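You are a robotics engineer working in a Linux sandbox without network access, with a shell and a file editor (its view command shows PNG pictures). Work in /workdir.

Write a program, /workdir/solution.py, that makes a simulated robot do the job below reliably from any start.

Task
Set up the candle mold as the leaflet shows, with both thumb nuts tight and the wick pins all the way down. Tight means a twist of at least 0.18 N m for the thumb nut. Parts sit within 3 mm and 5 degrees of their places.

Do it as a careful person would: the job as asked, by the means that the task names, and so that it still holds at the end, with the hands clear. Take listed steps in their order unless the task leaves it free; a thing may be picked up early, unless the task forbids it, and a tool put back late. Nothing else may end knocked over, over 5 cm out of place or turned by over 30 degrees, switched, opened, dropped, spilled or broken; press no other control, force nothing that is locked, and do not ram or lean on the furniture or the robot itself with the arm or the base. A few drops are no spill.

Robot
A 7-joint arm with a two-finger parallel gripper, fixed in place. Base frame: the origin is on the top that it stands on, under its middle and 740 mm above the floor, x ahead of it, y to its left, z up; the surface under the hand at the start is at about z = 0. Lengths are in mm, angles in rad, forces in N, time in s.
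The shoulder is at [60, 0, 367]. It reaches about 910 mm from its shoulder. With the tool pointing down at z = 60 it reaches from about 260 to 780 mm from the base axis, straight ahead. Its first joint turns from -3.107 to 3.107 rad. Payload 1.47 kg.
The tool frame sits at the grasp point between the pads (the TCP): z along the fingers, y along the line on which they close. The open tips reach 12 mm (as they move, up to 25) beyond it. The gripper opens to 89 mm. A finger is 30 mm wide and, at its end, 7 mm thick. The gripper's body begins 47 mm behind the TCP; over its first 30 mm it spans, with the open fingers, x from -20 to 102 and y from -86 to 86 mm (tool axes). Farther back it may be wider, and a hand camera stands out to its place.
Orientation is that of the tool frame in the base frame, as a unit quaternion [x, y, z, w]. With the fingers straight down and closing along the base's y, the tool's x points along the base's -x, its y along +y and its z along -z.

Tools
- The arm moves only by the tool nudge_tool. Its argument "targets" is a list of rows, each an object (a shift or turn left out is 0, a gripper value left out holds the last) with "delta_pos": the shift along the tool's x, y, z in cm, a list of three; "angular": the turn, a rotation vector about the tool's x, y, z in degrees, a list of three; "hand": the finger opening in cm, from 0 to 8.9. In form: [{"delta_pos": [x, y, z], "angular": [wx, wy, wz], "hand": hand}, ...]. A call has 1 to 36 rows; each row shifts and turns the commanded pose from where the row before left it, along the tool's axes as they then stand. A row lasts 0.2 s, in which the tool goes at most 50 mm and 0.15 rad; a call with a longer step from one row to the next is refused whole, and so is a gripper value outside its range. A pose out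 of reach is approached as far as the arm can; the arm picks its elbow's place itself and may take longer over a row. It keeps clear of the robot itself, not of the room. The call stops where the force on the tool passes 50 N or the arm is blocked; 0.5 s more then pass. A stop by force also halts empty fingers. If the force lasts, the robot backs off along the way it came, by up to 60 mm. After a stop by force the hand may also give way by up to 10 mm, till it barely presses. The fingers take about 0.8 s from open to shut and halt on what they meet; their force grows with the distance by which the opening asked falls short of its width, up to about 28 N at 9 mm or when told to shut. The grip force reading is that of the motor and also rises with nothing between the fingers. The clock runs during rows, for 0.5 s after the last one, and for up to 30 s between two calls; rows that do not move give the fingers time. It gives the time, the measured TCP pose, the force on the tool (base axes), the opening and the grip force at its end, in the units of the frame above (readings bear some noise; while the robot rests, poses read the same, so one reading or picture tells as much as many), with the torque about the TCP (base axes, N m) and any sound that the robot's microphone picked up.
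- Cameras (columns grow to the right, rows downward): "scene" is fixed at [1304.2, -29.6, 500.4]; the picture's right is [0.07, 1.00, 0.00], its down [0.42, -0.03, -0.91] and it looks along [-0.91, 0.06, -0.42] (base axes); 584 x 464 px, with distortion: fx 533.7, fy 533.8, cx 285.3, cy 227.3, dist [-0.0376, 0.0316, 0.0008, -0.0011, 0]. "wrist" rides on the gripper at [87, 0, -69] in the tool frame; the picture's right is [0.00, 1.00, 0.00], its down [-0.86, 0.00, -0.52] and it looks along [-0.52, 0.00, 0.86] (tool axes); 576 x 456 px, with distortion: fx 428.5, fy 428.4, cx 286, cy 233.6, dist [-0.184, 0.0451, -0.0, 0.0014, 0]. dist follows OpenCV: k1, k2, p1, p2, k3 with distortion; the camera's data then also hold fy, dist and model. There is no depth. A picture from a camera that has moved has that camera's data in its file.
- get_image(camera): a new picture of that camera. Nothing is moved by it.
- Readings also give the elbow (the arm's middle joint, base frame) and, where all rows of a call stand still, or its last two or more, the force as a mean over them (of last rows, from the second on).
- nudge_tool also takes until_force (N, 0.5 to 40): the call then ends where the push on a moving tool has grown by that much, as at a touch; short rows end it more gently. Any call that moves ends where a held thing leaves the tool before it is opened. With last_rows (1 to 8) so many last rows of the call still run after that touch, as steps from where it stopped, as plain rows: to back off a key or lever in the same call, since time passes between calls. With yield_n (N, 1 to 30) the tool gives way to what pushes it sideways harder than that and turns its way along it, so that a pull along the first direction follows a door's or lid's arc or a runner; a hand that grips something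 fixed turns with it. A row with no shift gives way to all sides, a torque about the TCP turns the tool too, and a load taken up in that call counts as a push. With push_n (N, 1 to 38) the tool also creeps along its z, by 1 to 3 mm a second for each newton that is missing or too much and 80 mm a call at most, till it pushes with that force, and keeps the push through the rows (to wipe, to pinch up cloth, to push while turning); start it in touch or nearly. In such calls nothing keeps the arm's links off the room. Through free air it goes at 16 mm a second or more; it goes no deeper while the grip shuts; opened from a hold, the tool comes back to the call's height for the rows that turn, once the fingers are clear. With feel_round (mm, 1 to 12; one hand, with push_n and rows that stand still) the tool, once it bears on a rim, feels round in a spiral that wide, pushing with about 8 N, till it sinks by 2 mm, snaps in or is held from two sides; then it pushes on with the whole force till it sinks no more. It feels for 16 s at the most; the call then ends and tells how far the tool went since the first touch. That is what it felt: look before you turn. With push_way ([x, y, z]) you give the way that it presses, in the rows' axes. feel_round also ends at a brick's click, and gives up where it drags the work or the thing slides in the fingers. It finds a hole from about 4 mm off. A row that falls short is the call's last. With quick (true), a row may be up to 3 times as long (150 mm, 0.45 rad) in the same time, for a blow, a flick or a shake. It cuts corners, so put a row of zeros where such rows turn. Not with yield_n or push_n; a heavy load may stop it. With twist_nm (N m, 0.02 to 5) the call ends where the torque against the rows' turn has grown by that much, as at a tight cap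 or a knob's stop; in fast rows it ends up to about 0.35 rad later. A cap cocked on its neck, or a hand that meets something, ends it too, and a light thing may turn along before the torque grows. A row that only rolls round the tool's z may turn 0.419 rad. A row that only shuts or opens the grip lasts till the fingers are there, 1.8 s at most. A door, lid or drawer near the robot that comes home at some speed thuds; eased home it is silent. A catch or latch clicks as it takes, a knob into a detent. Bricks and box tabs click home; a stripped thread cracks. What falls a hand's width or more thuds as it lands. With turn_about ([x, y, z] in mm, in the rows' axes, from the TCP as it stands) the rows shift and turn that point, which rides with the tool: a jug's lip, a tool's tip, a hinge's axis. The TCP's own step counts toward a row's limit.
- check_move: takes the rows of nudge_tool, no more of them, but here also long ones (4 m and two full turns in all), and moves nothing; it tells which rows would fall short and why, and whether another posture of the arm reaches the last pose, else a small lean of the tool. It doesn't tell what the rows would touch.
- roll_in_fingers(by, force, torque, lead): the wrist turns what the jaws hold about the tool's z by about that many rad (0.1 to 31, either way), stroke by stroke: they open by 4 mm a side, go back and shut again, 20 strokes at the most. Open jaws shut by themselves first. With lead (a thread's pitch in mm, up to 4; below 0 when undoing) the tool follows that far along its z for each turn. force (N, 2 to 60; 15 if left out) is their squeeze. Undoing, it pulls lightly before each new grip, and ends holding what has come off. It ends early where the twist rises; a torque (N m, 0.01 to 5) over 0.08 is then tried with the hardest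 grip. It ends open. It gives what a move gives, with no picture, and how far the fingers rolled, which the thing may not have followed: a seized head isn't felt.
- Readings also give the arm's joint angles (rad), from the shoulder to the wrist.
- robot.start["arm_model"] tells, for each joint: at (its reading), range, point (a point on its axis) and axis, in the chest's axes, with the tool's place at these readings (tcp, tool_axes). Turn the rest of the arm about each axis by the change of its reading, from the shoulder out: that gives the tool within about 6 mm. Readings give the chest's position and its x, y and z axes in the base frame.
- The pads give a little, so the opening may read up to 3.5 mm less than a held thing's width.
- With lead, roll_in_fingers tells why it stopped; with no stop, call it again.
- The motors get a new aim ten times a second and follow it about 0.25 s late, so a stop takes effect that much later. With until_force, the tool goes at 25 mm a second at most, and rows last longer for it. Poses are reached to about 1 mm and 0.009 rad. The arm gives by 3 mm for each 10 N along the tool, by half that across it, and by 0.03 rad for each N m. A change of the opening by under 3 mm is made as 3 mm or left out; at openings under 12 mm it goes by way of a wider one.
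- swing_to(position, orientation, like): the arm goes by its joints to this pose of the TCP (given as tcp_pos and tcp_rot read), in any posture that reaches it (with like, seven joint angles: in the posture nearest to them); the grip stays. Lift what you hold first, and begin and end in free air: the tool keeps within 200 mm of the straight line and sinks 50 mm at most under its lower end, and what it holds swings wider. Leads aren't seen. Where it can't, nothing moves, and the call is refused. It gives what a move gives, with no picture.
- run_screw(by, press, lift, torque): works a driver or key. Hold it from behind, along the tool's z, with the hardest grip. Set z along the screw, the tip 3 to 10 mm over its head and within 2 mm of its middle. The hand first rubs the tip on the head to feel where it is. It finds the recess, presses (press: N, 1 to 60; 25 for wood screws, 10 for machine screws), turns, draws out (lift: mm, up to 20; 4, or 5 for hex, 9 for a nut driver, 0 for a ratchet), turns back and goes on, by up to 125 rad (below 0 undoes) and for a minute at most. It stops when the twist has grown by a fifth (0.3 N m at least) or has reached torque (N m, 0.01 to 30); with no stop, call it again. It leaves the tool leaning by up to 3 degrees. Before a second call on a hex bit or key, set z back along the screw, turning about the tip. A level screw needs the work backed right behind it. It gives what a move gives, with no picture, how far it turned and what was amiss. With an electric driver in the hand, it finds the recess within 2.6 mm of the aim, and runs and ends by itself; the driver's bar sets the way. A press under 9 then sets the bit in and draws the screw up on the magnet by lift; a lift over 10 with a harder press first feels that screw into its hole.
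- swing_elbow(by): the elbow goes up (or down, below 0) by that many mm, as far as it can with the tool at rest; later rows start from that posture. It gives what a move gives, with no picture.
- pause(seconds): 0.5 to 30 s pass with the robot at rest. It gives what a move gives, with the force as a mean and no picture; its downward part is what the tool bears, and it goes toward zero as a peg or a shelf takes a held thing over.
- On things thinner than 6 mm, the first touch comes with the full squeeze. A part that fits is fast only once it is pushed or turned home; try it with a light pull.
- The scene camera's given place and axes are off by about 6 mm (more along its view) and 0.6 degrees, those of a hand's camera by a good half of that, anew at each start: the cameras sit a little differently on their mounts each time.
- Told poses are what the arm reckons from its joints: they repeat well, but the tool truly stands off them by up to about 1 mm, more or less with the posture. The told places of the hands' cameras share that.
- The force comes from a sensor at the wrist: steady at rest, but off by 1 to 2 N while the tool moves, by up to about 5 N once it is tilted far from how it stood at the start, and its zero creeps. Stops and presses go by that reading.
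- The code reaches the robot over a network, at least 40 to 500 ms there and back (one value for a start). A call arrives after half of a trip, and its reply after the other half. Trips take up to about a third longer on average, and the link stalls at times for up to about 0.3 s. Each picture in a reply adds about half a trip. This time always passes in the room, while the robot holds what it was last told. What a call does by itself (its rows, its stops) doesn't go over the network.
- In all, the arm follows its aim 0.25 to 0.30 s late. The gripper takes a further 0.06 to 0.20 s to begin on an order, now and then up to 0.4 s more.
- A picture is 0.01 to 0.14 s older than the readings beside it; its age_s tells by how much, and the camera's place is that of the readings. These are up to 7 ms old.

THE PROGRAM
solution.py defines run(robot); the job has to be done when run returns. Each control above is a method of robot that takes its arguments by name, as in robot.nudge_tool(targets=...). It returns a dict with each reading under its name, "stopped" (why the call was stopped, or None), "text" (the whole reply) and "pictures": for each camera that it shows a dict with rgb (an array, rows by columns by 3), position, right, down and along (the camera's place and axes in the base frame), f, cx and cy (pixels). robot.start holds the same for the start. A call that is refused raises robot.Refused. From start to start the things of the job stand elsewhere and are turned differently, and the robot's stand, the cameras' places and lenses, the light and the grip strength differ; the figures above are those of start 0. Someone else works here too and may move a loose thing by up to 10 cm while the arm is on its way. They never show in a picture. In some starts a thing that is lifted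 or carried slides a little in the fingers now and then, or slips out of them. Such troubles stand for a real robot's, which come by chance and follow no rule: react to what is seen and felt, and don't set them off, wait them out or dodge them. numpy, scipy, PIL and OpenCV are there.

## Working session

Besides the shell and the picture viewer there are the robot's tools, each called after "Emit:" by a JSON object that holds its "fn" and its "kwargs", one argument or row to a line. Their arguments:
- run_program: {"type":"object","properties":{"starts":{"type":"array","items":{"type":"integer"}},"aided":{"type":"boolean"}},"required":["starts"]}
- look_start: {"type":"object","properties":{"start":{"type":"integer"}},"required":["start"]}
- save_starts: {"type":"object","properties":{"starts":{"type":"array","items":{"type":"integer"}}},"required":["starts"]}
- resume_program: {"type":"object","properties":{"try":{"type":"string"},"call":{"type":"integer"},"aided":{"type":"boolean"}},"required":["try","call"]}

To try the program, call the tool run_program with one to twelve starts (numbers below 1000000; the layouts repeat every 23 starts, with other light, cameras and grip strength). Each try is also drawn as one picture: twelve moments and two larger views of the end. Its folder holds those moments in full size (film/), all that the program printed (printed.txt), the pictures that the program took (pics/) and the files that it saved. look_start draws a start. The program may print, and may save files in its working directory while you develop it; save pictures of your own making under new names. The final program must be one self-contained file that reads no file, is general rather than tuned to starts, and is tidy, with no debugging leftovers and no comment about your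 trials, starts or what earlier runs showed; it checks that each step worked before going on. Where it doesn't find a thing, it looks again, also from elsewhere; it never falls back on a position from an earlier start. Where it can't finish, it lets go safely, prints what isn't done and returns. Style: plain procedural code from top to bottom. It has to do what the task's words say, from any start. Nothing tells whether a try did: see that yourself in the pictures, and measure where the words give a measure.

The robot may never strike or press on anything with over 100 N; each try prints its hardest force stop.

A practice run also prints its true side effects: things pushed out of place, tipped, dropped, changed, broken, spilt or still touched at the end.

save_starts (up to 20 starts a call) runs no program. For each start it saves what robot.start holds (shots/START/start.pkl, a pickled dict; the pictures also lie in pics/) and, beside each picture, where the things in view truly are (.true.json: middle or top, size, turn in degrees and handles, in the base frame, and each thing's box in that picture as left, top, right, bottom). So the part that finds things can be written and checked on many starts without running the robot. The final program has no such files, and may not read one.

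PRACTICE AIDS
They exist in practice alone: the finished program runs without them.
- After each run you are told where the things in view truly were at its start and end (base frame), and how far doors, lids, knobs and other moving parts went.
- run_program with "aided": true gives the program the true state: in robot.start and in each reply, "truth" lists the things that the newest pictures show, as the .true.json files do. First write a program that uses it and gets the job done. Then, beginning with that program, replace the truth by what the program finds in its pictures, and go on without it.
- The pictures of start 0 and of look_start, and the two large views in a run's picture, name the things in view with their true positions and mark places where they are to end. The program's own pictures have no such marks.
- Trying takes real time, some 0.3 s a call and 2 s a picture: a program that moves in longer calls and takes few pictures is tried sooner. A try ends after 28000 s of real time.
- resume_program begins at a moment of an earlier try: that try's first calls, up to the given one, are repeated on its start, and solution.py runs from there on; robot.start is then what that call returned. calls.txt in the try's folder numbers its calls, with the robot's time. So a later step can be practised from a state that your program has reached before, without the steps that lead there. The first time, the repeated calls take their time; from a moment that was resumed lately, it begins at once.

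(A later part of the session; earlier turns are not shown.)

```bash
cd /workdir; ls; cat build.sh; wc -l src/*.py; ls runs | tail -20
```

```text
__pycache__
build.sh
dev
exp
fallback_final_022.py
fallback_final_040.py
pics
runs
shots
solution.py
src
start0
view
#!/bin/bash
# ./build.sh [final | JOB.pkl [EXPERIMENT.py]]
cd /workdir
if [ "$1" = final ]; then cat src/[a-y]_*.py | grep -v '^ *trace(' | grep -v '^ *checkpoint(' > solution.py
else
  cat src/[a-z]_*.py > solution.py
  [ -n "$1" ] && echo "_RESUME = '$(base64 -w0 $1)'" >> solution.py
  [ -n "$2" ] && cat $2 >> solution.py
fi
python3 -m py_compile solution.py && wc -l solution.py
  228 src/a_head.py
  432 src/b_vision.py
  180 src/c_motion.py
  399 src/d_world.py
  456 src/e_steps.py
   59 src/y_run.py
   78 src/z_dev.py
 1832 total
040_start170
040_start171
040_start172
040_start173
040_start174
040_start175
040_start176
041_start176
042_start0
042_start1
042_start10
042_start12
042_start14
042_start17
042_start19
042_start20
042_start22
042_start3
042_start5
042_start7
```

```bash
cd /workdir; cat src/a_head.py src/y_run.py src/z_dev.py
```

```text
"""Sets up the candle mold: three tubes, the wick bridge, two thumb nuts, three wick pins.

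Lengths are in mm and angles in rad. A pose is a 4 x 4 matrix. A part's frame lies in
the middle of its top with z up; the mold's frame lies on the bench under the square
plug, with x towards the hexagonal plug.
"""
import itertools
import re

import cv2
import numpy as np
from scipy.ndimage import gaussian_filter1d, maximum_filter
from scipy.optimize import least_squares
from scipy.spatial.transform import Rotation

# The parts: number of sides (0 if round), half width between the fingers, height.
SIDES = {"round tube": 0, "square tube": 4, "hexagonal tube": 6, "bridge": 2, "nut": 0, "pin": 0}
HALF = {"round tube": 25.0, "square tube": 23.5, "hexagonal tube": 24.5,
        "bridge": 13.0, "nut": 13.5, "pin": 8.0}
HEIGHT = {"round tube": 66.0, "square tube": 66.0, "hexagonal tube": 66.0,
          "bridge": 14.0, "nut": 15.0, "pin": 105.0}
TUBE_WALL = 2.55
# What shows from above of a part that lies: half length and half width of a patch, and its height over the axis.
PATCH = {"round tube": (33, 15, 20), "square tube": (33, 23.5, 23.5), "hexagonal tube": (33, 14, 24.5),
         "nut": (7.5, 12, 0), "pin": (13, 8, 0)}
# A part that rests on something else lies higher, and a tube with flats may then be rolled about its axis.
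LIFTS = (0, 8, 16, 26, 40)
ROLLS = {"square tube": (0, 0.52, -0.52), "hexagonal tube": (0, 0.52, -0.52)}
BRIDGE_HALF_LENGTH = 140.0
NUT_DISC, NUT_HUB_RADIUS = 10.0, 8.2
PIN_HEAD, PIN_SHAFT = 26.0, 3.5
PIN_PROFILE = ((5.6, 0.0), (8.0, -4.0), (8.0, -22.0), (4.5, -26.0))
PIN_SHAFT_GLINT = 1.3
PIN_TOP_IN_BLOCK, BLOCK_TOP = 111.0, 41.0

# The mold.
TUBES = {"round tube": -72.0, "square tube": 0.0, "hexagonal tube": 72.0}
STUDS = (-125.0, 125.0)
BRIDGE_HOLES = {-125.0: 3.4, -72.0: 2.3, 0.0: 2.3, 72.0: 2.3, 125.0: 3.4}
PLATE = (144.4, 42.0, 16.0)
PLUG_TOP = 29.2
STUD_TOP = 104.0
BRIDGE_TOP = 96.0
CLEAR_HEIGHT = 136.0
LEAFLET_WIDTH, LEAFLET_HEIGHT, LEAFLET_LEAN = 420.0, 300.0, 0.4
# Besides the bench, a dropped part may stand on the mold: the height and half width of each such floor.
FLOORS = {"nut": ((PLATE[2], PLATE[1]), (BRIDGE_TOP, 13.0)), "bridge": ((82.0, 40.0), (STUD_TOP, 15.0))}
# After so many seconds the search for a lost part is given up.
PATIENCE = 3600.0

# The nuts: thread pitch, widest reading on two flats, first turn, and from there the way and angle to the bridge.
PITCH, NUT_ON_FLATS, FIRST_TURN, NUT_TRAVEL, NUT_RUN = 1.0, 25.4, 2.8, 5.6, 34.4
# The twist that a nut is given and the least that counts as tight, in N m.
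TWIST, TIGHT = 0.28, 0.21

# The robot.
SHOULDER = np.array([60.0, 0.0, 367.0])
WRIST_BEHIND, WRIST_ASIDE, WRIST_RADIUS, FULL_STRETCH = 246.7, 76.0, 60.0, 648.8
# The arm meets the robot's own mast beyond this bearing.
FAR_LEFT = 1.9
SWING_SAG = 50.0
CAMERA_PLACE = np.array([87.0, 0.0, -69.0])
CAMERA_SLANT = 0.543
STAND = np.array([[135, 212, 100], [-135, 212, 100], [-135, -140, 100], [135, -140, 100]], float)

# How deep the finger tips reach below a part's top, and how much wider than the part they open.
GRIP_DEPTH = {"round tube": 33.0, "square tube": 33.0, "hexagonal tube": 33.0,
              "bridge": 11.5, "nut": 12.5, "pin": 22.0}
PLAY = {"round tube": 14.0, "square tube": 14.0, "hexagonal tube": 14.0, "bridge": 11.0, "nut": 11.0, "pin": 14.0}
NUT_OPENING = 38.0
TILTS = (0, 0.15, -0.15, 0.3, -0.3, 0.42, -0.42, 0.54)
# For a part that has fallen over: the tilts, and how far behind the finger tips its middle is gripped.
FALLEN_TILTS = (-0.55, *TILTS, 0.8, 1.0, 1.15)
FALLEN_DEPTH = {"round tube": 12.0, "square tube": 12.0, "hexagonal tube": 12.0, "nut": 2.5, "pin": 4.5}
# For a part that is hemmed in: how far from the pads' middle it may be met, and how far it is drawn out.
OFF_CENTRE, DRAG = 9.0, 60.0
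SEARCH = ((0, 0), (1, 0), (-1, 0), (0, 1), (0, -1), (2, 0), (-2, 0), (1, 1), (-1, -1), (1, -1), (-1, 1))
PIN_SEARCH = sorted(itertools.product(np.arange(-7.5, 8, 2.5), (0, 2.2, -2.2)),
                    key=lambda spot: np.hypot(spot[0] / 1.5, spot[1]))

# Pictures are balanced so that the bench has this colour. The weights of red, green
# and blue below make a feature that falls from the inside of an outline to its outside.
BENCH_COLOUR = np.array([200.0, 150.0, 100.0])
RED = (1.0, -1.0, 0.0)
BLUE = (-1.0, 0.0, 1.0)
GREY = (-0.5, 0.0, 1.0)
YELLOW = (0.4, 0.4, -1.3)
HOLLOW = (0.0, -0.3, -0.7)
HOLE = (-0.3, -0.7, 0.0)
ANY_COLOUR = None

# How far a fit may take a part from its guessed pose: shifts, then turns, in its own axes.
STANDING = np.array([30.0, 30.0, 0.01, 1e-4, 1e-4, 0.5])
CLOSE_BY = np.array([30.0, 30.0, 1.5, 1e-4, 1e-4, 0.5])
GRIPPED = np.array([3.0, 3.0, 0.2, 1e-4, 1e-4, 0.02])
ON_STUD = np.array([0.5, 0.5, 8.0, 1e-4, 1e-4, 1e-4])
LYING = np.array([8.0, 30.0, 30.0, 0.5, 0.2, 0.2])
SLID = np.array([8.0, 1.0, 8.0, 0.002, 0.1, 0.002])
MIN_FIT = {"round tube": 0.76, "square tube": 0.7, "hexagonal tube": 0.76, "bridge": 0.55, "nut": 0.7, "pin": 0.62}
MIN_FIT_LYING = {"round tube": 0.62, "square tube": 0.62, "hexagonal tube": 0.62, "nut": 0.55, "pin": 0.42}


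# ---------------------------------------------------------------- geometry

def frame(position=(0, 0, 0), turn=(0, 0, 0)):
    pose = np.eye(4)
    pose[:3, :3] = Rotation.from_rotvec(turn).as_matrix()
    pose[:3, 3] = position
    return pose


def level(x, y, z, yaw=0.0):
    return frame((x, y, z), (0, 0, yaw))


def raised(pose, by):
    return frame((0, 0, by)) @ pose


def carry(pose, points):
    return np.asarray(points, float) @ pose[:3, :3].T + pose[:3, 3]


def between(first, second):
    """The second pose in the frame of the first."""
    return np.linalg.inv(first) @ second


def turn_of(pose):
    return Rotation.from_matrix(pose[:3, :3]).as_rotvec()


def heading(pose):
    return np.arctan2(-pose[0, 1], pose[1, 1])


def wrapped(angle, period=2 * np.pi):
    return (angle + period / 2) % period - period / 2


def apart(first, second):
    return np.linalg.norm(first[:2, 3] - second[:2, 3])


def ring(sides, half, z, x=0.0, steps=40):
    """Corners of a circle, or of a polygon that has flats towards +y and -y."""
    count = sides or steps
    radius = half / np.cos(np.pi / count) if sides else half
    angles = np.pi / 2 + (np.arange(count) + 0.5) * 2 * np.pi / count
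    return np.c_[x + radius * np.cos(angles), radius * np.sin(angles), np.full(count, z)]


def rectangle(half_x, half_y, z):
    return np.array([[half_x, half_y, z], [-half_x, half_y, z],
                     [-half_x, -half_y, z], [half_x, -half_y, z]])


def upright(pose):
    return pose[2, 2] > 0.8


def lying(pose):
    return abs(pose[2, 2]) <= 0.8


def turned_over(kind, pose):
    return pose @ frame((0, 0, -HEIGHT[kind]), (0, np.pi, 0))


def middle_of(kind, pose):
    """The middle of the part's body; for a pin, of its head."""
    return carry(pose, (0, 0, -(PIN_HEAD if kind == "pin" else HEIGHT[kind]) / 2))


def laid(kind, middle, yaw, pitch=0.0):
    """The pose of a part that lies on its side, with its top towards yaw and raised by pitch."""
    centred = level(*-middle_of(kind, np.eye(4)), np.pi / 6 if SIDES[kind] == 6 else 0.0)
    return level(*middle, yaw) @ frame(turn=(0, np.pi / 2 - pitch, 0)) @ centred


def rolled(kind, pose):
    """The ways in which a part that lies like this may be rolled about its axis."""
    return [pose @ level(0, 0, 0, roll) for roll in ROLLS.get(kind, (0,))]


def corners_of(kind):
    half = HALF[kind]
    top = rectangle(BRIDGE_HALF_LENGTH, half, 0) if kind == "bridge" else ring(SIDES[kind], half, 0, steps=16)
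    return np.vstack([top, top - (0, 0, HEIGHT[kind])])


def width_in(kind, grip):
    """The part's width between the pads; the grip is the tool's pose in the part's frame."""
    on_shaft = kind == "pin" and carry(grip, (0, 0, finger_reach(0)))[2] < -PIN_HEAD - 14
    return PIN_SHAFT if on_shaft else np.ptp(corners_of(kind) @ grip[:3, 1])


def alike(kind, pose):
    """The poses in which the part stands the same."""
    count = 1 if lying(pose) else SIDES[kind] or 24
    return [pose @ level(0, 0, 0, 2 * np.pi * index / count) for index in range(count)]


def turned_like(kind, pose, other):
    """Of the poses in which the part stands the same, the one that is turned most like the other."""
    turn = heading(between(pose, other))
    return pose @ level(0, 0, 0, turn - wrapped(turn, 2 * np.pi / SIDES[kind]) if SIDES[kind] else turn)


def finger_reach(opening):
    """How far the finger tips stand beyond the TCP; they swing on 55 mm links."""
    return np.sqrt(55.0 ** 2 - (opening / 2 - 9.0) ** 2) - 30.0


def hand_boxes(opening):
    """The hand as boxes (lowest corner, highest corner) in the tool frame, fingers first."""
    tip, inner = finger_reach(opening), opening / 2
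    knuckle, bend = 53.5 - 0.11 * opening, 59 + 0.1 * opening
    boxes = []
    for half_x, thickness, far, near in ((15, 7.5, 0, 13), (15, 16, 13, 46), (18, 0.56 * knuckle, 46, 53),
                                         (18, 0.82 * knuckle, 53, bend), (15, knuckle, bend, 105)):
        boxes.append([[-half_x, inner, tip - near], [half_x, inner + thickness, tip - far]])
        boxes.append([[-half_x, -inner - thickness, tip - near], [half_x, -inner, tip - far]])
    boxes += [[[-24, -53, -77], [24, 53, -47]], [[-40, -55, -300], [40, 55, -77]],
              [[-48, -30, -300], [48, 30, -81]], [[-55, -14, -300], [55, 14, -81]],
              [[66, -18, -100], [112, 18, -47]], [[24, -8, -135], [90, 8, -80]]]
    return np.array(boxes, float)



# ---------------------------------------------------------------- the job

def look_round(job):
    angle = bearing(job["tool"][:3, 3])
    travel(job, hand_pose(spot_at(angle, 420, 380), angle), 380)
    survey(job, job["parts"], find_mold(job))


def step_back(job):
    move(job, [raised(job["aim"], 60)])


def steps_of(job):
    tubes, bridge, nuts, pins = job["parts"][:3], job["parts"][3], job["parts"][4:6], job["parts"][6:]
    steps = [("finding the parts", look_round), ("making room for the tubes", make_room, bridge)]
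    steps += [(f"standing the {tube['name']} on its plug", seat_tube, tube) for tube in tubes]
    steps += [("checking the tubes", check_tubes, tubes), ("laying the bridge over the studs", seat_bridge, bridge)]
    steps += [(f"starting the {nut['name']} on its stud", start_nut, nut, x) for nut, x in zip(nuts, STUDS)]
    steps += [("tightening the nuts", tighten_nuts, *nuts)]
    steps += [(f"pushing the {pin['name']} down", seat_pin, pin, bridge, x) for pin, x in zip(pins, TUBES.values())]
    return steps + [("taking the hand away", step_back)]


def succeeds(job, step, *arguments):
    try:
        step(job, *arguments)
    except Exception as trouble:
        print(f"Trouble: {trouble}")
        trace("!!", repr(trouble))
        return False
    return True


def persevere(job, step, *arguments):
    """Tries a step again and again, getting the hand clear in between; tells whether it worked in the end."""
    for _ in range(8):
        if succeeds(job, step, *arguments):
            return True
        succeeds(job, recover) or succeeds(job, recover) or succeeds(job, let_go)
    return False


def run(robot):
    names = [*TUBES, "bridge", "first nut", "second nut", "first pin", "second pin", "third pin"]
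    parts = [{"name": name, "kind": name if name in SIDES else name.split()[1], "pose": None, "placed": False}
             for name in names]
    job = {"robot": robot, "camera error": np.eye(4), "parts": parts, "held": None, "leaflet": None,
           "block": [], "barred": []}
    note(job, robot.start)
    job["aim"] = job["tool"]
    steps = steps_of(job)
    for index, (_, *step) in enumerate(steps):
        checkpoint(job, index - 1)
        if not persevere(job, *step):
            print("Not done: " + "; ".join(name for name, *_ in steps[index:]))
            return
    print("The mold is set up.")


import pickle, time, base64
np.set_printoptions(suppress=True, precision=2, linewidth=200)
_log = []
_base = 0
_RESUME = None


def trace(*things):
    with open("trace.txt", "a") as file:
        print(f"[{_base + len(_log)}]", *[f"{t:.2f}" if isinstance(t, float) else t for t in things], file=file)


def do_steps(job, first):
    steps = steps_of(job)[1:]
    for index in range(first, len(steps)):
        checkpoint(job, index)
        if not persevere(job, *steps[index][1:]):
            succeeds(job, let_go)
            print("Not done", steps[index][0])
            return
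    print("The mold is set up.")


def checkpoint(job, name):
    if name < 0:
        return
    state = {k: v for k, v in job.items() if k != "robot"}
    state["reply"] = {k: v for k, v in job["reply"].items() if k not in ("pictures", "truth")}
    call = _base + len(_log)
    pickle.dump((call, name, state), open(f"job_{call}.pkl", "wb"))
    pickle.dump((job["mold"], job["camera error"]), open("cal.pkl", "wb"))
    trace("==", name, "t", job["reply"]["time_s"])


class _Spy:
    def __init__(self, robot):
        self._robot, self.start, self.Refused = robot, robot.start, robot.Refused

    def __getattr__(self, name):
        def call(**arguments):
            if len(_log) > 1200:
                raise KeyError("call budget")
            try:
                reply = getattr(self._robot, name)(**arguments)
            except self.Refused as refusal:
                _log.append(("refused " + name, arguments, {"text": str(refusal)}))
                raise
            slim = dict(reply)
            slim["pictures"] = {k: {a: b for a, b in v.items() if a != "rgb"} for k, v in reply.get("pictures", {}).items()}
            _log.append((name, arguments, slim))
            return reply
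        return call


_run = run


def run(robot):
    global _base
    began = time.process_time()
    try:
        if _RESUME:
            _base, name, job = pickle.loads(base64.b64decode(_RESUME))
            job["robot"] = _Spy(robot)
            pickle.dump((job["mold"], job["camera error"]), open("cal.pkl", "wb"))
            pickle.dump(job["reply"], open("first.pkl", "wb"))
            globals().get("_experiment", do_steps)(job, name)
        else:
            _run(_Spy(robot))
    except Exception:
        import traceback
        trace(traceback.format_exc())
        print("CRASH", traceback.format_exc().splitlines()[-1])
    finally:
        pickle.dump(_log, open("log.pkl", "wb"))
        print("cpu", round(time.process_time() - began), "calls", len(_log), "pictures", sum(c[0] == "get_image" for c in _log))
```

```bash
cd /workdir; cat src/c_motion.py src/d_world.py
```

```text
# ---------------------------------------------------------------- moving

def hand_pose(position, facing, tilt=0.0):
    """The tool pointing down with its camera on the side it faces; tilt swings the fingers that way."""
    return level(*position, facing) @ frame(turn=(np.pi, 0, 0)) @ frame(turn=(0, tilt, 0))


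def bearing(position):
    return np.arctan2(position[1] - SHOULDER[1], position[0] - SHOULDER[0])


def distance_out(position):
    return np.hypot(position[0] - SHOULDER[0], position[1] - SHOULDER[1])


def spot_at(angle, distance, z=0.0):
    return np.array([SHOULDER[0] + distance * np.cos(angle), SHOULDER[1] + distance * np.sin(angle), z])


def wrist_roll(pose):
    """The last joint's angle, which is 0 with the camera on the side away from the robot."""
    return wrapped(bearing(pose[:3, 3]) - heading(pose) - np.pi)


def tilt_of(pose):
    return np.arctan2(pose[2, 0], -pose[2, 2])


def no_lower(pose, height):
    return raised(pose, max(0.0, height - pose[2, 3]))


def stretch(pose):
    """How far the wrist is from the shoulder when the tool stands at this pose."""
    arm = carry(pose, (0, 0, -WRIST_BEHIND)) - SHOULDER
    along = arm @ pose[:3, 2]
    return np.hypot(along, np.sqrt(arm @ arm - along ** 2) - WRIST_ASIDE)


def rows_along(start, poses, pace):
    rows = []
    for goal in poses:
        shift, turn = goal[:3, 3] - start[:3, 3], turn_of(between(start, goal))
        turn_pace = 0.36 if np.linalg.norm(turn[:2]) < 1e-6 and np.linalg.norm(shift) < 1e-6 else 0.13
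        count = int(np.ceil(max(np.linalg.norm(shift) / pace, np.linalg.norm(turn) / turn_pace) - 1e-6))
        for index in range(count):
            axes = (start @ frame(turn=turn * index / count))[:3, :3]
            rows.append({"delta_pos": (shift @ axes / count / 10).tolist(),
                         "angular": np.degrees(turn / count).tolist()})
        start = goal
    return rows


def note(job, reply):
    """Takes in a reply's readings."""
    job["tool"] = frame(reply["tcp_pos"], Rotation.from_quat(reply["tcp_rot"]).as_rotvec())
    job["opening"] = reply["grip_width"]
    job["reply"] = reply
    return reply


def move(job, poses, pace=35.0, rest=0, opening=None):
    """Moves through free air by way of the poses, then rests for so many rows."""
    rows = rows_along(job["aim"], poses, pace) + [{}] * rest
    if opening is not None:
        rows.insert(0, {"hand": opening / 10})
    for first in range(0, len(rows), 36):
        reply = note(job, job["robot"].nudge_tool(targets=rows[first:first + 36]))
        if reply["stopped"]:
            job["aim"] = job["tool"]
            raise RuntimeError(f"a move was stopped: {reply['stopped']}")
    job["aim"] = poses[-1]
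    if np.linalg.norm(job["tool"][:3, 3] - job["aim"][:3, 3]) > 12:
        job["aim"] = job["tool"]
        raise RuntimeError("the arm fell short of its aim")


def arc(start, goal):
    """Poses on a way round the robot from one pose to another that keeps the last joint within its range."""
    ends = [(bearing(pose[:3, 3]), distance_out(pose[:3, 3]), pose[2, 3], wrist_roll(pose), tilt_of(pose))
            for pose in (start, goal)]
    return [hand_pose(spot_at(angle, distance, z), angle - roll, tilt)
            for angle, distance, z, roll, tilt in np.linspace(*ends, 7)[1:-1]] + [goal]


def swing(job, goal):
    """Goes to the goal by the joints, into the posture with the elbow straight up, or else along an arc."""
    like = [float(angle) for angle in (bearing(goal[:3, 3]), 0, 0, 2.2, 0, 0.9, wrist_roll(goal))]
    try:
        reply = note(job, job["robot"].swing_to(position=goal[:3, 3].tolist(), like=like,
                                                orientation=Rotation.from_matrix(goal[:3, :3]).as_quat().tolist()))
    except job["robot"].Refused:
        trace("  arc", tilt_of(job["aim"]), wrist_roll(job["aim"]), "to", tilt_of(goal), wrist_roll(goal), distance_out(goal[:3, 3]), stretch(goal))
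        move(job, arc(job["aim"], goal))
        return
    job["aim"] = job["tool"] if reply["stopped"] else goal
    if reply["stopped"]:
        raise RuntimeError(f"a swing was stopped: {reply['stopped']}")


def well_above(pose, height, spare):
    """The pose no lower than the height, with as much of the spare height on top as the arm reaches."""
    poses = [no_lower(pose, height + extra) for extra in np.linspace(spare, 0, 6)]
    return next((pose for pose in poses if stretch(pose) < FULL_STRETCH - 4), poses[-1])


def travel(job, goal, height=CLEAR_HEIGHT + 30, opening=None):
    """Goes up to the height, over to the goal and down to it, and comes to rest there.

    A swing that changes the arm's posture much sags on its way, so it is made higher up.
    """
    sags = abs(job["reply"]["joint angles"][2]) > 0.45 or abs(tilt_of(goal) - tilt_of(job["aim"])) > 0.6
    start, end = (well_above(pose, height, SWING_SAG * sags) for pose in (job["aim"], goal))
    if start[2, 3] > job["aim"][2, 3] + 1:
        move(job, [start])
    swing(job, end)
    move(job, [goal], rest=3, opening=opening)


def reachable(job, goal):
    reply = job["robot"].check_move(targets=rows_along(job["aim"], [goal], 6)[:36] or [{}])
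    trace("  check", reply["text"][:150])
    return not reply.get("would fall short")


def feel_towards(job, goal, force, pace):
    """Moves straight towards the goal and tells whether a touch ended the move."""
    start, way = job["aim"], goal[:3, 3] - job["aim"][:3, 3]
    rows = rows_along(start, [goal], max(pace, np.linalg.norm(way) / 35))
    reply = note(job, job["robot"].nudge_tool(targets=rows or [{}], until_force=force))
    job["aim"] = goal
    if reply["stopped"]:
        job["aim"] = frame(way * np.dot(job["tool"][:3, 3] - start[:3, 3], way) / (way @ way + 1e-9)) @ start
    return bool(reply["stopped"])


def feel_way(job, by, force, pace=4.0):
    """Moves straight up by so much (down, below 0) and tells whether a touch ended the move."""
    return feel_towards(job, raised(job["aim"], by), force, pace)


def settle(job, goal, points, tolerance):
    """Comes at the goal anew until the points, which ride with the tool, stand over their places."""
    for attempt in range(16):
        move(job, [raised(goal, 4) @ frame(turn=(0, 0, 0.03)), goal], 8, rest=3)
        errors = (carry(job["tool"], points) - carry(goal, points))[:, :2]
        if np.linalg.norm(errors, axis=1).max() < tolerance * (1 + attempt / 12):
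            return
        error = between(goal, job["tool"])
        job["aim"] = goal @ frame(error[:3, 3] / 4, turn_of(error) / 4)


def set_opening(job, opening):
    note(job, job["robot"].nudge_tool(targets=[{"hand": opening / 10}]))


def photograph(job):
    view = make_view(job["robot"].get_image(camera="wrist")["pictures"]["wrist"])
    view["pose"] = view["told"] @ job["camera error"]
    view["tool"] = job["tool"]
    view["fingers"] = hand_boxes(job["opening"])[:8]
    return view


def viewpoint(point, distance, roll):
    """Where the tool stands to show the point: from straight above if it is far out, else with the tool upright."""
    tilt = 0.0 if roll else np.interp(distance_out(point), (350, 560), (0, CAMERA_SLANT))
    sight = np.array([-np.sin(CAMERA_SLANT), 0, np.cos(CAMERA_SLANT)])
    pose = hand_pose(point, bearing(point) - roll, tilt) @ frame(-distance * sight - CAMERA_PLACE)
    place = pose[:3, 3]
    distance = np.clip(distance_out(place), 290, 680 + 120 * tilt)
    pose[:3, 3] = spot_at(np.clip(bearing(place), -FAR_LEFT, FAR_LEFT - 0.1), distance, place[2])
    return pose


def look_at(job, point, distance, roll=0.0):
    travel(job, viewpoint(point, distance, roll))
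    return photograph(job)


# ---------------------------------------------------------------- what stands where

def corrected(views, error):
    return [dict(view, pose=view["told"] @ error) for view in views]


def fit_mold(views, guess):
    """The mold's pose and the hand camera's mounting error that together explain all views.

    Also returns the share of the mold's outline that fits.
    """
    slack = np.array([50, 50, 0.5, 3, 3, 3, 0.006, 0.006, 0.006])
    scaled = np.zeros(9)

    def unpack(scaled):
        values = scaled * slack
        error = frame(values[3:6], values[6:])
        return guess @ level(*values[:2], 0, values[2]), error, corrected(views, error)

    for reach in (32, 24, 12, 6, 3, 2):
        mold, error, moved = unpack(scaled)
        edges = [find_edges(view, "mold", mold, reach) for view in moved]
        found = np.concatenate([edge[3] for edge in edges])
        if found.sum() < 60:
            return mold, error, 0.0

        def errors(scaled):
            mold, _, moved = unpack(scaled)
            return np.concatenate([misfit(view, mold, edge) for view, edge in zip(moved, edges)])

        scaled = least_squares(lambda trial: np.r_[softened(errors(trial)[found], reach / 3), 2 * trial],
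                               scaled, method="lm", xtol=1e-5, ftol=1e-5).x
    return *unpack(scaled)[:2], np.mean(found & (abs(errors(scaled)) < 1.2))


def find_mold(job):
    """Finds the mold, and learns from views all round it how the hand camera really sits."""
    hints = guess_mold(make_view(job["robot"].start["pictures"]["scene"]), (300, 150), 750)
    spots = [pose[:3, 3] for pose in hints]
    spots += [spot_at(angle, 500) for angle in (0, 0.7, 1.4, -0.7, -1.4)]
    for spot in spots:
        views = [look_at(job, spot, 440)]
        for guess in guess_mold(views[0], spot, 350):
            middle = raised(guess, STUD_TOP + 16)[:3, 3]
            poses = [hand_pose(middle, bearing(middle) - roll) for roll in (-2.35, -0.8, 0.8, 2.35)]
            travel(job, poses[0])
            views.append(photograph(job))
            for pose in poses[1:]:
                move(job, [pose], rest=4)
                views.append(photograph(job))
            mold, error, fitting = max((fit_mold(views, pose) for pose in (guess, guess @ level(0, 0, 0, np.pi))),
                                       key=lambda result: result[2])
            trace("mold", mold[:2, 3], np.degrees(heading(mold)), error[:3, 3], turn_of(error) * 1000, fitting)
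            if fitting > 0.6:
                job["mold"], job["camera error"] = mold, error
                return corrected(views, error)
    raise RuntimeError("the mold was not found")


def same_thing(kind, pose, other_kind, other):
    return (kind == other_kind or kind in TUBES and other_kind in TUBES) and apart(pose, other) < 1.8 * HALF[kind]


def behind_leaflet(job, eye, pose):
    """Whether the pose lies behind the leaflet's foot, on a line of sight from the eye that meets the leaflet."""
    if job["leaflet"] is None:
        return False
    board, reach = job["leaflet"]
    start, end, foot = carry(np.linalg.inv(board), [eye[:3, 3], pose[:3, 3], pose[:3, 3] * (1, 1, 0)])
    return foot[2] < 0 and abs(start[0] + (end[0] - start[0]) * start[2] / (start[2] - end[2])) < reach + 10


def sightings_of(job, kind, views, centre, reach):
    """What the views show of a kind where it can stand: not behind the leaflet, and pins only in their block."""
    found = [sighting for view in views for sighting in find_standing(view, kind, centre, reach, 0.0)
             if not behind_leaflet(job, view["pose"], sighting[2])]
    if kind == "pin" and len(job["block"]) == 3:
        found = [sighting for sighting in found if any(apart(sighting[2], hole) < 12 for hole in job["block"])]
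    astray = any(part["kind"] == kind and not part["placed"] and (part["pose"] is None or part["pose"][2, 3] > 25)
                 for part in job["parts"])
    for floor, half_width in FLOORS.get(kind, ()) if astray and job["block"] else ():
        found += [sighting for view in views for sighting in find_standing(view, kind, job["mold"][:2, 3], 150, floor)
                  if (abs(between(job["mold"], sighting[2])[:2, 3]) < (PLATE[0], half_width)).all()]
    return found


def update_parts(job, views, centre, reach):
    """Matches the loose parts with what the views show round the centre; returns those that were seen."""
    loose = [part for part in job["parts"] if not part["placed"] and part is not job["held"]]
    sightings = [sighting for kind in SIDES if any(part["kind"] == kind for part in loose)
                 for sighting in sightings_of(job, kind, views, centre, reach)]
    things = [(part["kind"], part["pose"]) for part in job["parts"] if part["placed"]]
    seen, strays = [], []
    for _, kind, pose in sorted(sightings, key=lambda sighting: -sighting[0]):
        if any(same_thing(kind, pose, *thing) for thing in things):
            continue
        things.append((kind, pose))
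        known = [part for part in loose if part["kind"] == kind and part["pose"] is not None
                 and upright(part["pose"]) and apart(part["pose"], pose) < 12]
        if known:
            known[0]["pose"] = turned_like(kind, pose, known[0]["pose"])
            seen.append(known[0]["name"])
        else:
            strays.append((kind, pose))
    for kind, pose in strays:
        unseen = [part for part in loose if part["kind"] == kind and part["name"] not in seen
                  and (part["pose"] is None or apart(part["pose"], pose) < 130)]
        if unseen:
            part = min(unseen, key=lambda part: 130 if part["pose"] is None else apart(part["pose"], pose))
            part["pose"] = pose
            seen.append(part["name"])
            trace("  found", part["name"], pose[:2, 3], np.degrees(heading(pose)))
    return seen


def hidden(point, tool, points):
    """Whether any of the points stands in the hand camera's line of sight."""
    sight = carry(tool, CAMERA_PLACE) - point
    higher = points[points[:, 2] > point[2] + 12] - point
    return np.linalg.norm(np.cross(higher, sight), axis=1).min() < 12 * np.linalg.norm(sight)


def look_closely(job, part, middle):
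    """Notes how the part lies near this spot, if close views from two sides show it there."""
    kind, part["pose"] = part["kind"], None
    points = obstacles(job, part)
    tools = {roll: viewpoint(middle, 270, roll) for roll in (-1.2, 1.2, 0.0, -2.4, 2.4)}
    rolls = [roll for roll, tool in tools.items() if clearance(tool, hand_boxes(89), points) > 12]
    set_opening(job, 89)
    views, best = [], MIN_FIT_LYING[kind]
    for roll in sorted(rolls, key=lambda roll: hidden(middle, tools[roll], points))[:3]:
        views.append(look_at(job, middle, 270, roll))
        ways = [way for other in views[:-1] for way in find_lying([other, views[-1]], kind, middle, 45, LIFTS, 1)]
        for quality, pose in ways:
            if quality > best and middle_of(kind, pose)[2] > HALF[kind] - 6:
                best, part["pose"] = quality, pose
        trace("  close look", len(views), roll, part["name"], middle, best, *([] if part["pose"] is None else [middle_of(kind, part["pose"]), part["pose"][:3, 2]]))
        if best > MIN_FIT_LYING[kind] + 0.14:
            return


def look_for_fallen(job, part, views):
    """Takes a close look wherever the views hint at the part lying on its side."""
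    kind = part["kind"]
    hints = [way for view in views for way in find_lying([view], kind, job["mold"][:2, 3], 480, [0], 4)
             if not behind_leaflet(job, view["pose"], way[1])]
    seen = [middle_of(other["kind"], other["pose"]) for other in job["parts"]
            if other["pose"] is not None and other["kind"] != "bridge"]
    looks = 0
    for quality, pose in sorted(hints, key=lambda way: -way[0]):
        middle = middle_of(kind, pose)
        if quality < 0.55 or looks == 4 or part["pose"] is not None:
            return
        if all(np.linalg.norm((middle - other)[:2]) > 22 for other in seen):
            trace("  hint", part["name"], middle, quality)
            seen.append(middle)
            looks += 1
            look_closely(job, part, middle * (1, 1, 0) + (0, 0, HALF[kind]))


def survey(job, wanted, views=()):
    """Looks over the bench round the mold, and again from other sides while a wanted part is missing."""
    set_opening(job, 89)
    rounds = [([(-180, -140), (-180, 90), (180, 90), (180, -140)], 0.0),
              ([(330, 80), (330, -130), (0, -260), (-330, -130), (-330, 80), (0, 110)], 0.0),
              ([(-200, 100), (200, 100), (200, -160), (-200, -160)], 1.2),
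              ([(-200, -160), (200, -160), (200, 100), (-200, 100)], -1.2)]
    for spots, roll in rounds:
        views = [*views, *(look_at(job, carry(job["mold"], (x, y, 0)), 470 if roll else 440, roll) for x, y in spots)]
        if job["leaflet"] is None:
            job["leaflet"] = find_leaflet(views, job["mold"])
        update_parts(job, views, job["mold"][:2, 3], 480)
        for part in wanted:
            if part["pose"] is None and part["kind"] in PATCH and (job["block"] or roll):
                look_for_fallen(job, part, views)
        if all(part["pose"] is not None for part in wanted):
            break
        views = []
    if not job["block"]:
        job["block"] = [part["pose"] for part in wanted
                        if part["kind"] == "pin" and part["pose"] is not None and upright(part["pose"])]


# ---------------------------------------------------------------- planning a grip

def walls(pose, outline):
    """Points on the upright walls from an outline down to the bench."""
    corners = carry(pose, outline)
    rim = np.vstack([np.linspace(first, second, 1 + int(np.linalg.norm(second - first) / 5), endpoint=False)
                     for first, second in zip(corners, np.roll(corners, -1, axis=0))])
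    return np.vstack([rim - (0, 0, down) for down in np.arange(0, rim[:, 2].max(), 7)])


def bounds(kind, pose):
    """A level outline round the part, at the height of its highest point."""
    corners = carry(pose, corners_of(kind))
    hull = cv2.convexHull(corners[:, :2].astype(np.float32))[:, 0]
    return np.c_[hull, np.full(len(hull), corners[:, 2].max())]


def obstacles(job, left_out):
    """Points on everything that the hand has to keep clear of, but for one part."""
    mold = job["mold"]
    points = [walls(np.eye(4), STAND), walls(mold, rectangle(*PLATE)), walls(mold, rectangle(166, 11, 6))]
    points += [walls(mold, ring(0, 3.5, STUD_TOP, x, 6)) for x in STUDS]
    points += [walls(mold, ring(0, 26, PLUG_TOP, x, 12)) for x in TUBES.values()]
    points += [walls(level(*hole[:2, 3], 0, heading(mold)), outline) for hole in job["block"]
               for outline in (rectangle(24, 21, BLOCK_TOP), rectangle(41, 11, 6))]
    points += [walls(np.eye(4), bounds(part["kind"], part["pose"])) for part in job["parts"]
               if part is not left_out and part["pose"] is not None]
    if job["leaflet"] is not None:
        board, reach = job["leaflet"]
        points += [carry(board, np.linspace((-reach, up, 5), (reach, up, 5), 50))
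                   for up in np.arange(0, LEAFLET_HEIGHT, 10)]
    return np.vstack(points)


def clearance(tool, boxes, points):
    local = carry(np.linalg.inv(tool), points).astype(np.float32)
    local = local[(abs(local[:, :2] - (30, 0)) < (105, 95)).all(axis=1)]
    gaps = np.maximum(np.maximum(boxes[:, None, 0] - local, local - boxes[:, None, 1]), 0)
    return np.sqrt((gaps ** 2).sum(axis=2).min(initial=400))


def lifted_clear(kind, pose):
    """The part's pose once it is high enough to pass over everything on the bench."""
    return no_lower(pose, CLEAR_HEIGHT + HEIGHT[kind])


def wrist_clearance(tool, points):
    """The room round the wrist, which hangs low behind a tool that is tilted far."""
    along, outward = tool[:3, 2], spot_at(bearing(tool[:3, 3]), 1.0) - SHOULDER * (1, 1, 0)
    aside = outward - along * (outward @ along)
    wrist = tool[:3, 3] - WRIST_BEHIND * along - WRIST_ASIDE * aside / np.linalg.norm(aside)
    return np.linalg.norm(points - wrist, axis=1).min() - WRIST_RADIUS


def awkwardness(kind, pose, grip, points, shut=False):
    """How awkward it is to grip the part at this pose, or to touch it with shut fingers; infinite if impossible."""
    tool = pose @ grip
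    roll, tilt = abs(wrist_roll(tool)), tilt_of(tool)
    outward, steep = np.sin(tilt) * np.cos(roll), max(0, tilt - 0.6)
    if (abs(tool[2, 1]) > 0.3 or not -0.8 < tilt < 1.22 or roll > (2.2 if steep else 2.85)
            or outward > np.interp(distance_out(tool[:3, 3]), (450, 650), (0.42, 0.73))
            or bearing(carry(tool, (0, 0, -WRIST_BEHIND))) > FAR_LEFT):
        return np.inf
    stretches = [stretch(step @ grip) for step in np.linspace(pose, lifted_clear(kind, pose), 4)]
    near, far = min(stretches), max(stretches)
    width, play = (0, 0) if shut else (width_in(kind, grip), PLAY[kind])
    if far > FULL_STRETCH - 4 or near < 172 or width + play > 89:
        return np.inf
    boxes = np.vstack([hand_boxes(width)[:2], hand_boxes(width + play)])
    heights = tool[2, 3] + (boxes * tool[2, :3]).min(axis=1).sum(axis=1)
    room = min(clearance(tool, boxes, points), heights[6:].min() - 3, wrist_clearance(tool, points) if steep else 20)
    if room < 1.5 or heights.min() < -5:
        return np.inf
    return (0.3 * max(0, 10 - room) + 0.3 * max(0, -heights.min()) + 0.05 * max(0, far - 625)
            + 0.03 * max(0, 230 - near) + 0.15 * roll + max(0, roll - 2.2) + 4 * steep * (1 + abs(outward)))


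def grip_on(kind, tilt, offset):
    """The tool's pose in the frame of the part that it grips."""
    pad = GRIP_DEPTH[kind] / 2
    middle = -GRIP_DEPTH[kind] + pad * np.cos(tilt) + 15 * abs(np.sin(tilt))
    return hand_pose((offset, 0, middle), 0, tilt) @ frame((0, 0, pad - finger_reach(2 * HALF[kind])))


def grip_on_fallen(kind, pose, turn, tilt, offset=0.0):
    """A grip on a part that lies or stands on its head, with the pads' lowest corner just off the bench.

    Unturned, the hand closes across the part with its camera towards the part's top.
    The offset takes it from the middle of a pin's head along the shaft.
    """
    middle = middle_of(kind, pose) - offset * pose[:3, 2]
    room = middle[2] - 1.3
    depth = min(FALLEN_DEPTH[kind], room)
    shift = np.clip(15 - (room - depth * np.cos(tilt)) / (abs(np.sin(tilt)) + 1e-6), -4, 12) * np.sign(tilt)
    facing = turn + (np.arctan2(pose[1, 2], pose[0, 2]) if lying(pose) else heading(pose))
    grip = between(pose, hand_pose(middle, facing, tilt))
    return grip @ frame((shift, 0, depth - finger_reach(width_in(kind, grip))))


def grips_on_fallen(kind, pose, fitting):
    """Grips on a part that is not upright, with their costs. Only a pin can be fitted straight from there."""
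    ways = [(turn, tilt, 0.0) for turn in (0, np.pi) for tilt in FALLEN_TILTS if kind == "pin" or not fitting]
    if kind == "pin" and not fitting:
        ways += itertools.product((0, np.pi), (0, 0.3, -0.3), (36, 52, 68))
    elif lying(pose) and not fitting:
        ways += itertools.product((-np.pi / 2, np.pi / 2), FALLEN_TILTS, [0.0])
    grips = [(abs(tilt) + abs(np.sin(turn)) + offset / 25, grip_on_fallen(kind, pose, turn, tilt, offset))
             for turn, tilt, offset in ways]
    if kind == "nut" and not fitting:
        turns = np.arange(0, 6, np.pi / 8) if lying(pose) else [0.0]
        grips += [(4 + abs(tilt) + abs(np.sin(2 * turn)), grip_on_fallen(kind, pose, turn, tilt) @ frame((shift, 0, 0)))
                  for turn in turns for tilt in TILTS[:3] for shift in (0, OFF_CENTRE, -OFF_CENTRE)]
    return grips


def grips_for(part, fitting):
    """Grips on the part with their costs: for fitting it to the mold, or else for just moving it."""
    kind, pose = part["kind"], part["pose"]
    if not upright(pose):
        return grips_on_fallen(kind, pose, fitting)
    tilts = {"nut": TILTS[:1], "bridge": TILTS[:3]}.get(kind, TILTS) if fitting else TILTS
    offsets = {"nut": (OFF_CENTRE, -OFF_CENTRE), "bridge": (40, -40, 80, -80, 120, -120)}.get(kind, ())
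    return [(3 * abs(tilt) + abs(offset) / 30, grip_on(kind, tilt, offset))
            for tilt in tilts for offset in (0, *(() if fitting else offsets))]


def barred(job, tool):
    """Whether the hand has already failed to get to about this pose."""
    return any((abs(tool - other) < (0.2, 0.2, 0.2, 15)).all() for other in job["barred"])


def easiest(job, part, poses, grip, points):
    """Of the poses and those in which the part stands the same, the least awkward in this grip, after its cost."""
    ways = [(awkwardness(part["kind"], turned, grip, points), turned)
            for pose in poses for turned in alike(part["kind"], pose) if not barred(job, turned @ grip)]
    return min(ways, key=lambda way: way[0], default=(np.inf, None))


def plan_grip(job, part, goals, grips):
    """The least awkward way to take the part to one of the goals: its pose, the grip and the goal, or None."""
    points = obstacles(job, part)
    best, plan = np.inf, None
    for cost, grip in grips:
        if cost < best:
            taking, pose = easiest(job, part, [part["pose"]], grip, points)
            leaving, goal = easiest(job, part, goals if cost + taking < best else [], grip, points)
            if cost + taking + leaving < best:
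                best, plan = cost + taking + leaving, (pose, grip, goal)
    trace("  plan", part["name"], best, *([] if plan is None else ["tilt", tilt_of(plan[0] @ plan[1]), tilt_of(plan[2] @ plan[1]), "at", plan[1][:3, 3], "rolls", wrist_roll(plan[0] @ plan[1]), wrist_roll(plan[2] @ plan[1])]))
    return plan


def plan_drag(job, part):
    """Where the shut fingers touch the part's top to draw it out into the open and which way they go, or None."""
    kind, pose, points = part["kind"], part["pose"], obstacles(job, part)
    top = middle_of(kind, pose) + (0, 0, HALF[kind] if lying(pose) else HEIGHT[kind] / 2)

    def openness(way):
        spots = (top + np.outer((0.2, 0.5, 1), way))[:, :2]
        room = np.linalg.norm(points[:, None, :2] - spots, axis=2).min(axis=0)
        return np.minimum(room, DRAG).sum() - max(0, abs(distance_out(spots[-1]) - 460) - 100)

    way = max(ring(0, DRAG, 0, steps=24), key=openness)
    best, plan = np.inf, None
    for tilt, shift, facing in itertools.product(TILTS, (0, OFF_CENTRE, -OFF_CENTRE), np.arange(0, 6.2, np.pi / 12)):
        touch = hand_pose(top, facing, tilt) @ frame((shift, 0, -finger_reach(0)))
        cost = 3 * abs(tilt) + abs(shift) / 30
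        for share in (0, 0.5, 1):
            if cost < best:
                cost += awkwardness(kind, frame(share * way) @ pose, between(pose, touch), points, shut=True)
        if cost < best and not barred(job, touch):
            best, plan = cost, (touch, way)
    trace("  drag plan", part["name"], best, way, *([] if plan is None else ["tilt", tilt_of(plan[0]), "roll", wrist_roll(plan[0])]))
    return plan


def free_places(job, part):
    """Roomy places in easy reach where the part could stand for a while."""
    kind, points = part["kind"], obstacles(job, part)[::3, :2]
    near = job["tool"] if part["pose"] is None else part["pose"]
    long, yaws = (BRIDGE_HALF_LENGTH - 25, (0, 0.5, -0.5, np.pi / 2)) if kind == "bridge" else (0, (0,))
    places = []
    for x, y, yaw in itertools.product(range(-250, 301, 25), range(-270, 131, 25), yaws):
        pose = job["mold"] @ level(x, y, HEIGHT[kind], yaw)
        if 330 < distance_out(pose[:3, 3]) < 600 and not behind_leaflet(job, job["mold"], pose):
            local = abs((points - pose[:2, 3]) @ pose[:2, :2]) - (long, 0)
            room = np.linalg.norm(np.maximum(local, 0), axis=1).min()
            if room > HALF[kind] + 25:
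                places.append((apart(pose, near) / 15 + abs(y) / 15 - min(room, 130), len(places), pose))
    chosen = []
    for *_, pose in sorted(places):
        if len(chosen) < 4 and all(apart(pose, other) > 45 for other in chosen):
            chosen.append(pose)
    return chosen


def resting_poses(job, part):
    """The ways to put the part down, in lists from the most to the least wanted.

    These are: upright, lying so that it can be stood up from there, and on its head.
    """
    kind, places, points = part["kind"], free_places(job, part), obstacles(job, part)
    if kind == "bridge":
        return [places]
    yaws = np.arange(0, 6, np.pi / 8)
    lain = [laid(kind, (*place[:2, 3], HALF[kind]), yaw) for place in places for yaw in yaws]
    lain = [way for pose in lain
            if awkwardness(kind, pose, grip_on_fallen(kind, pose, 0, FALLEN_TILTS[0]), points) < 1.2
            for way in rolled(kind, pose)]
    if kind == "pin":
        return [lain]
    standing = [place @ level(0, 0, 0, yaw) for place in places for yaw in yaws[:3 if SIDES[kind] else 1]]
    over = [turned_over(kind, pose) for pose in standing]
    return [standing + over, lain] if kind in TUBES else [standing, lain, over]
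```

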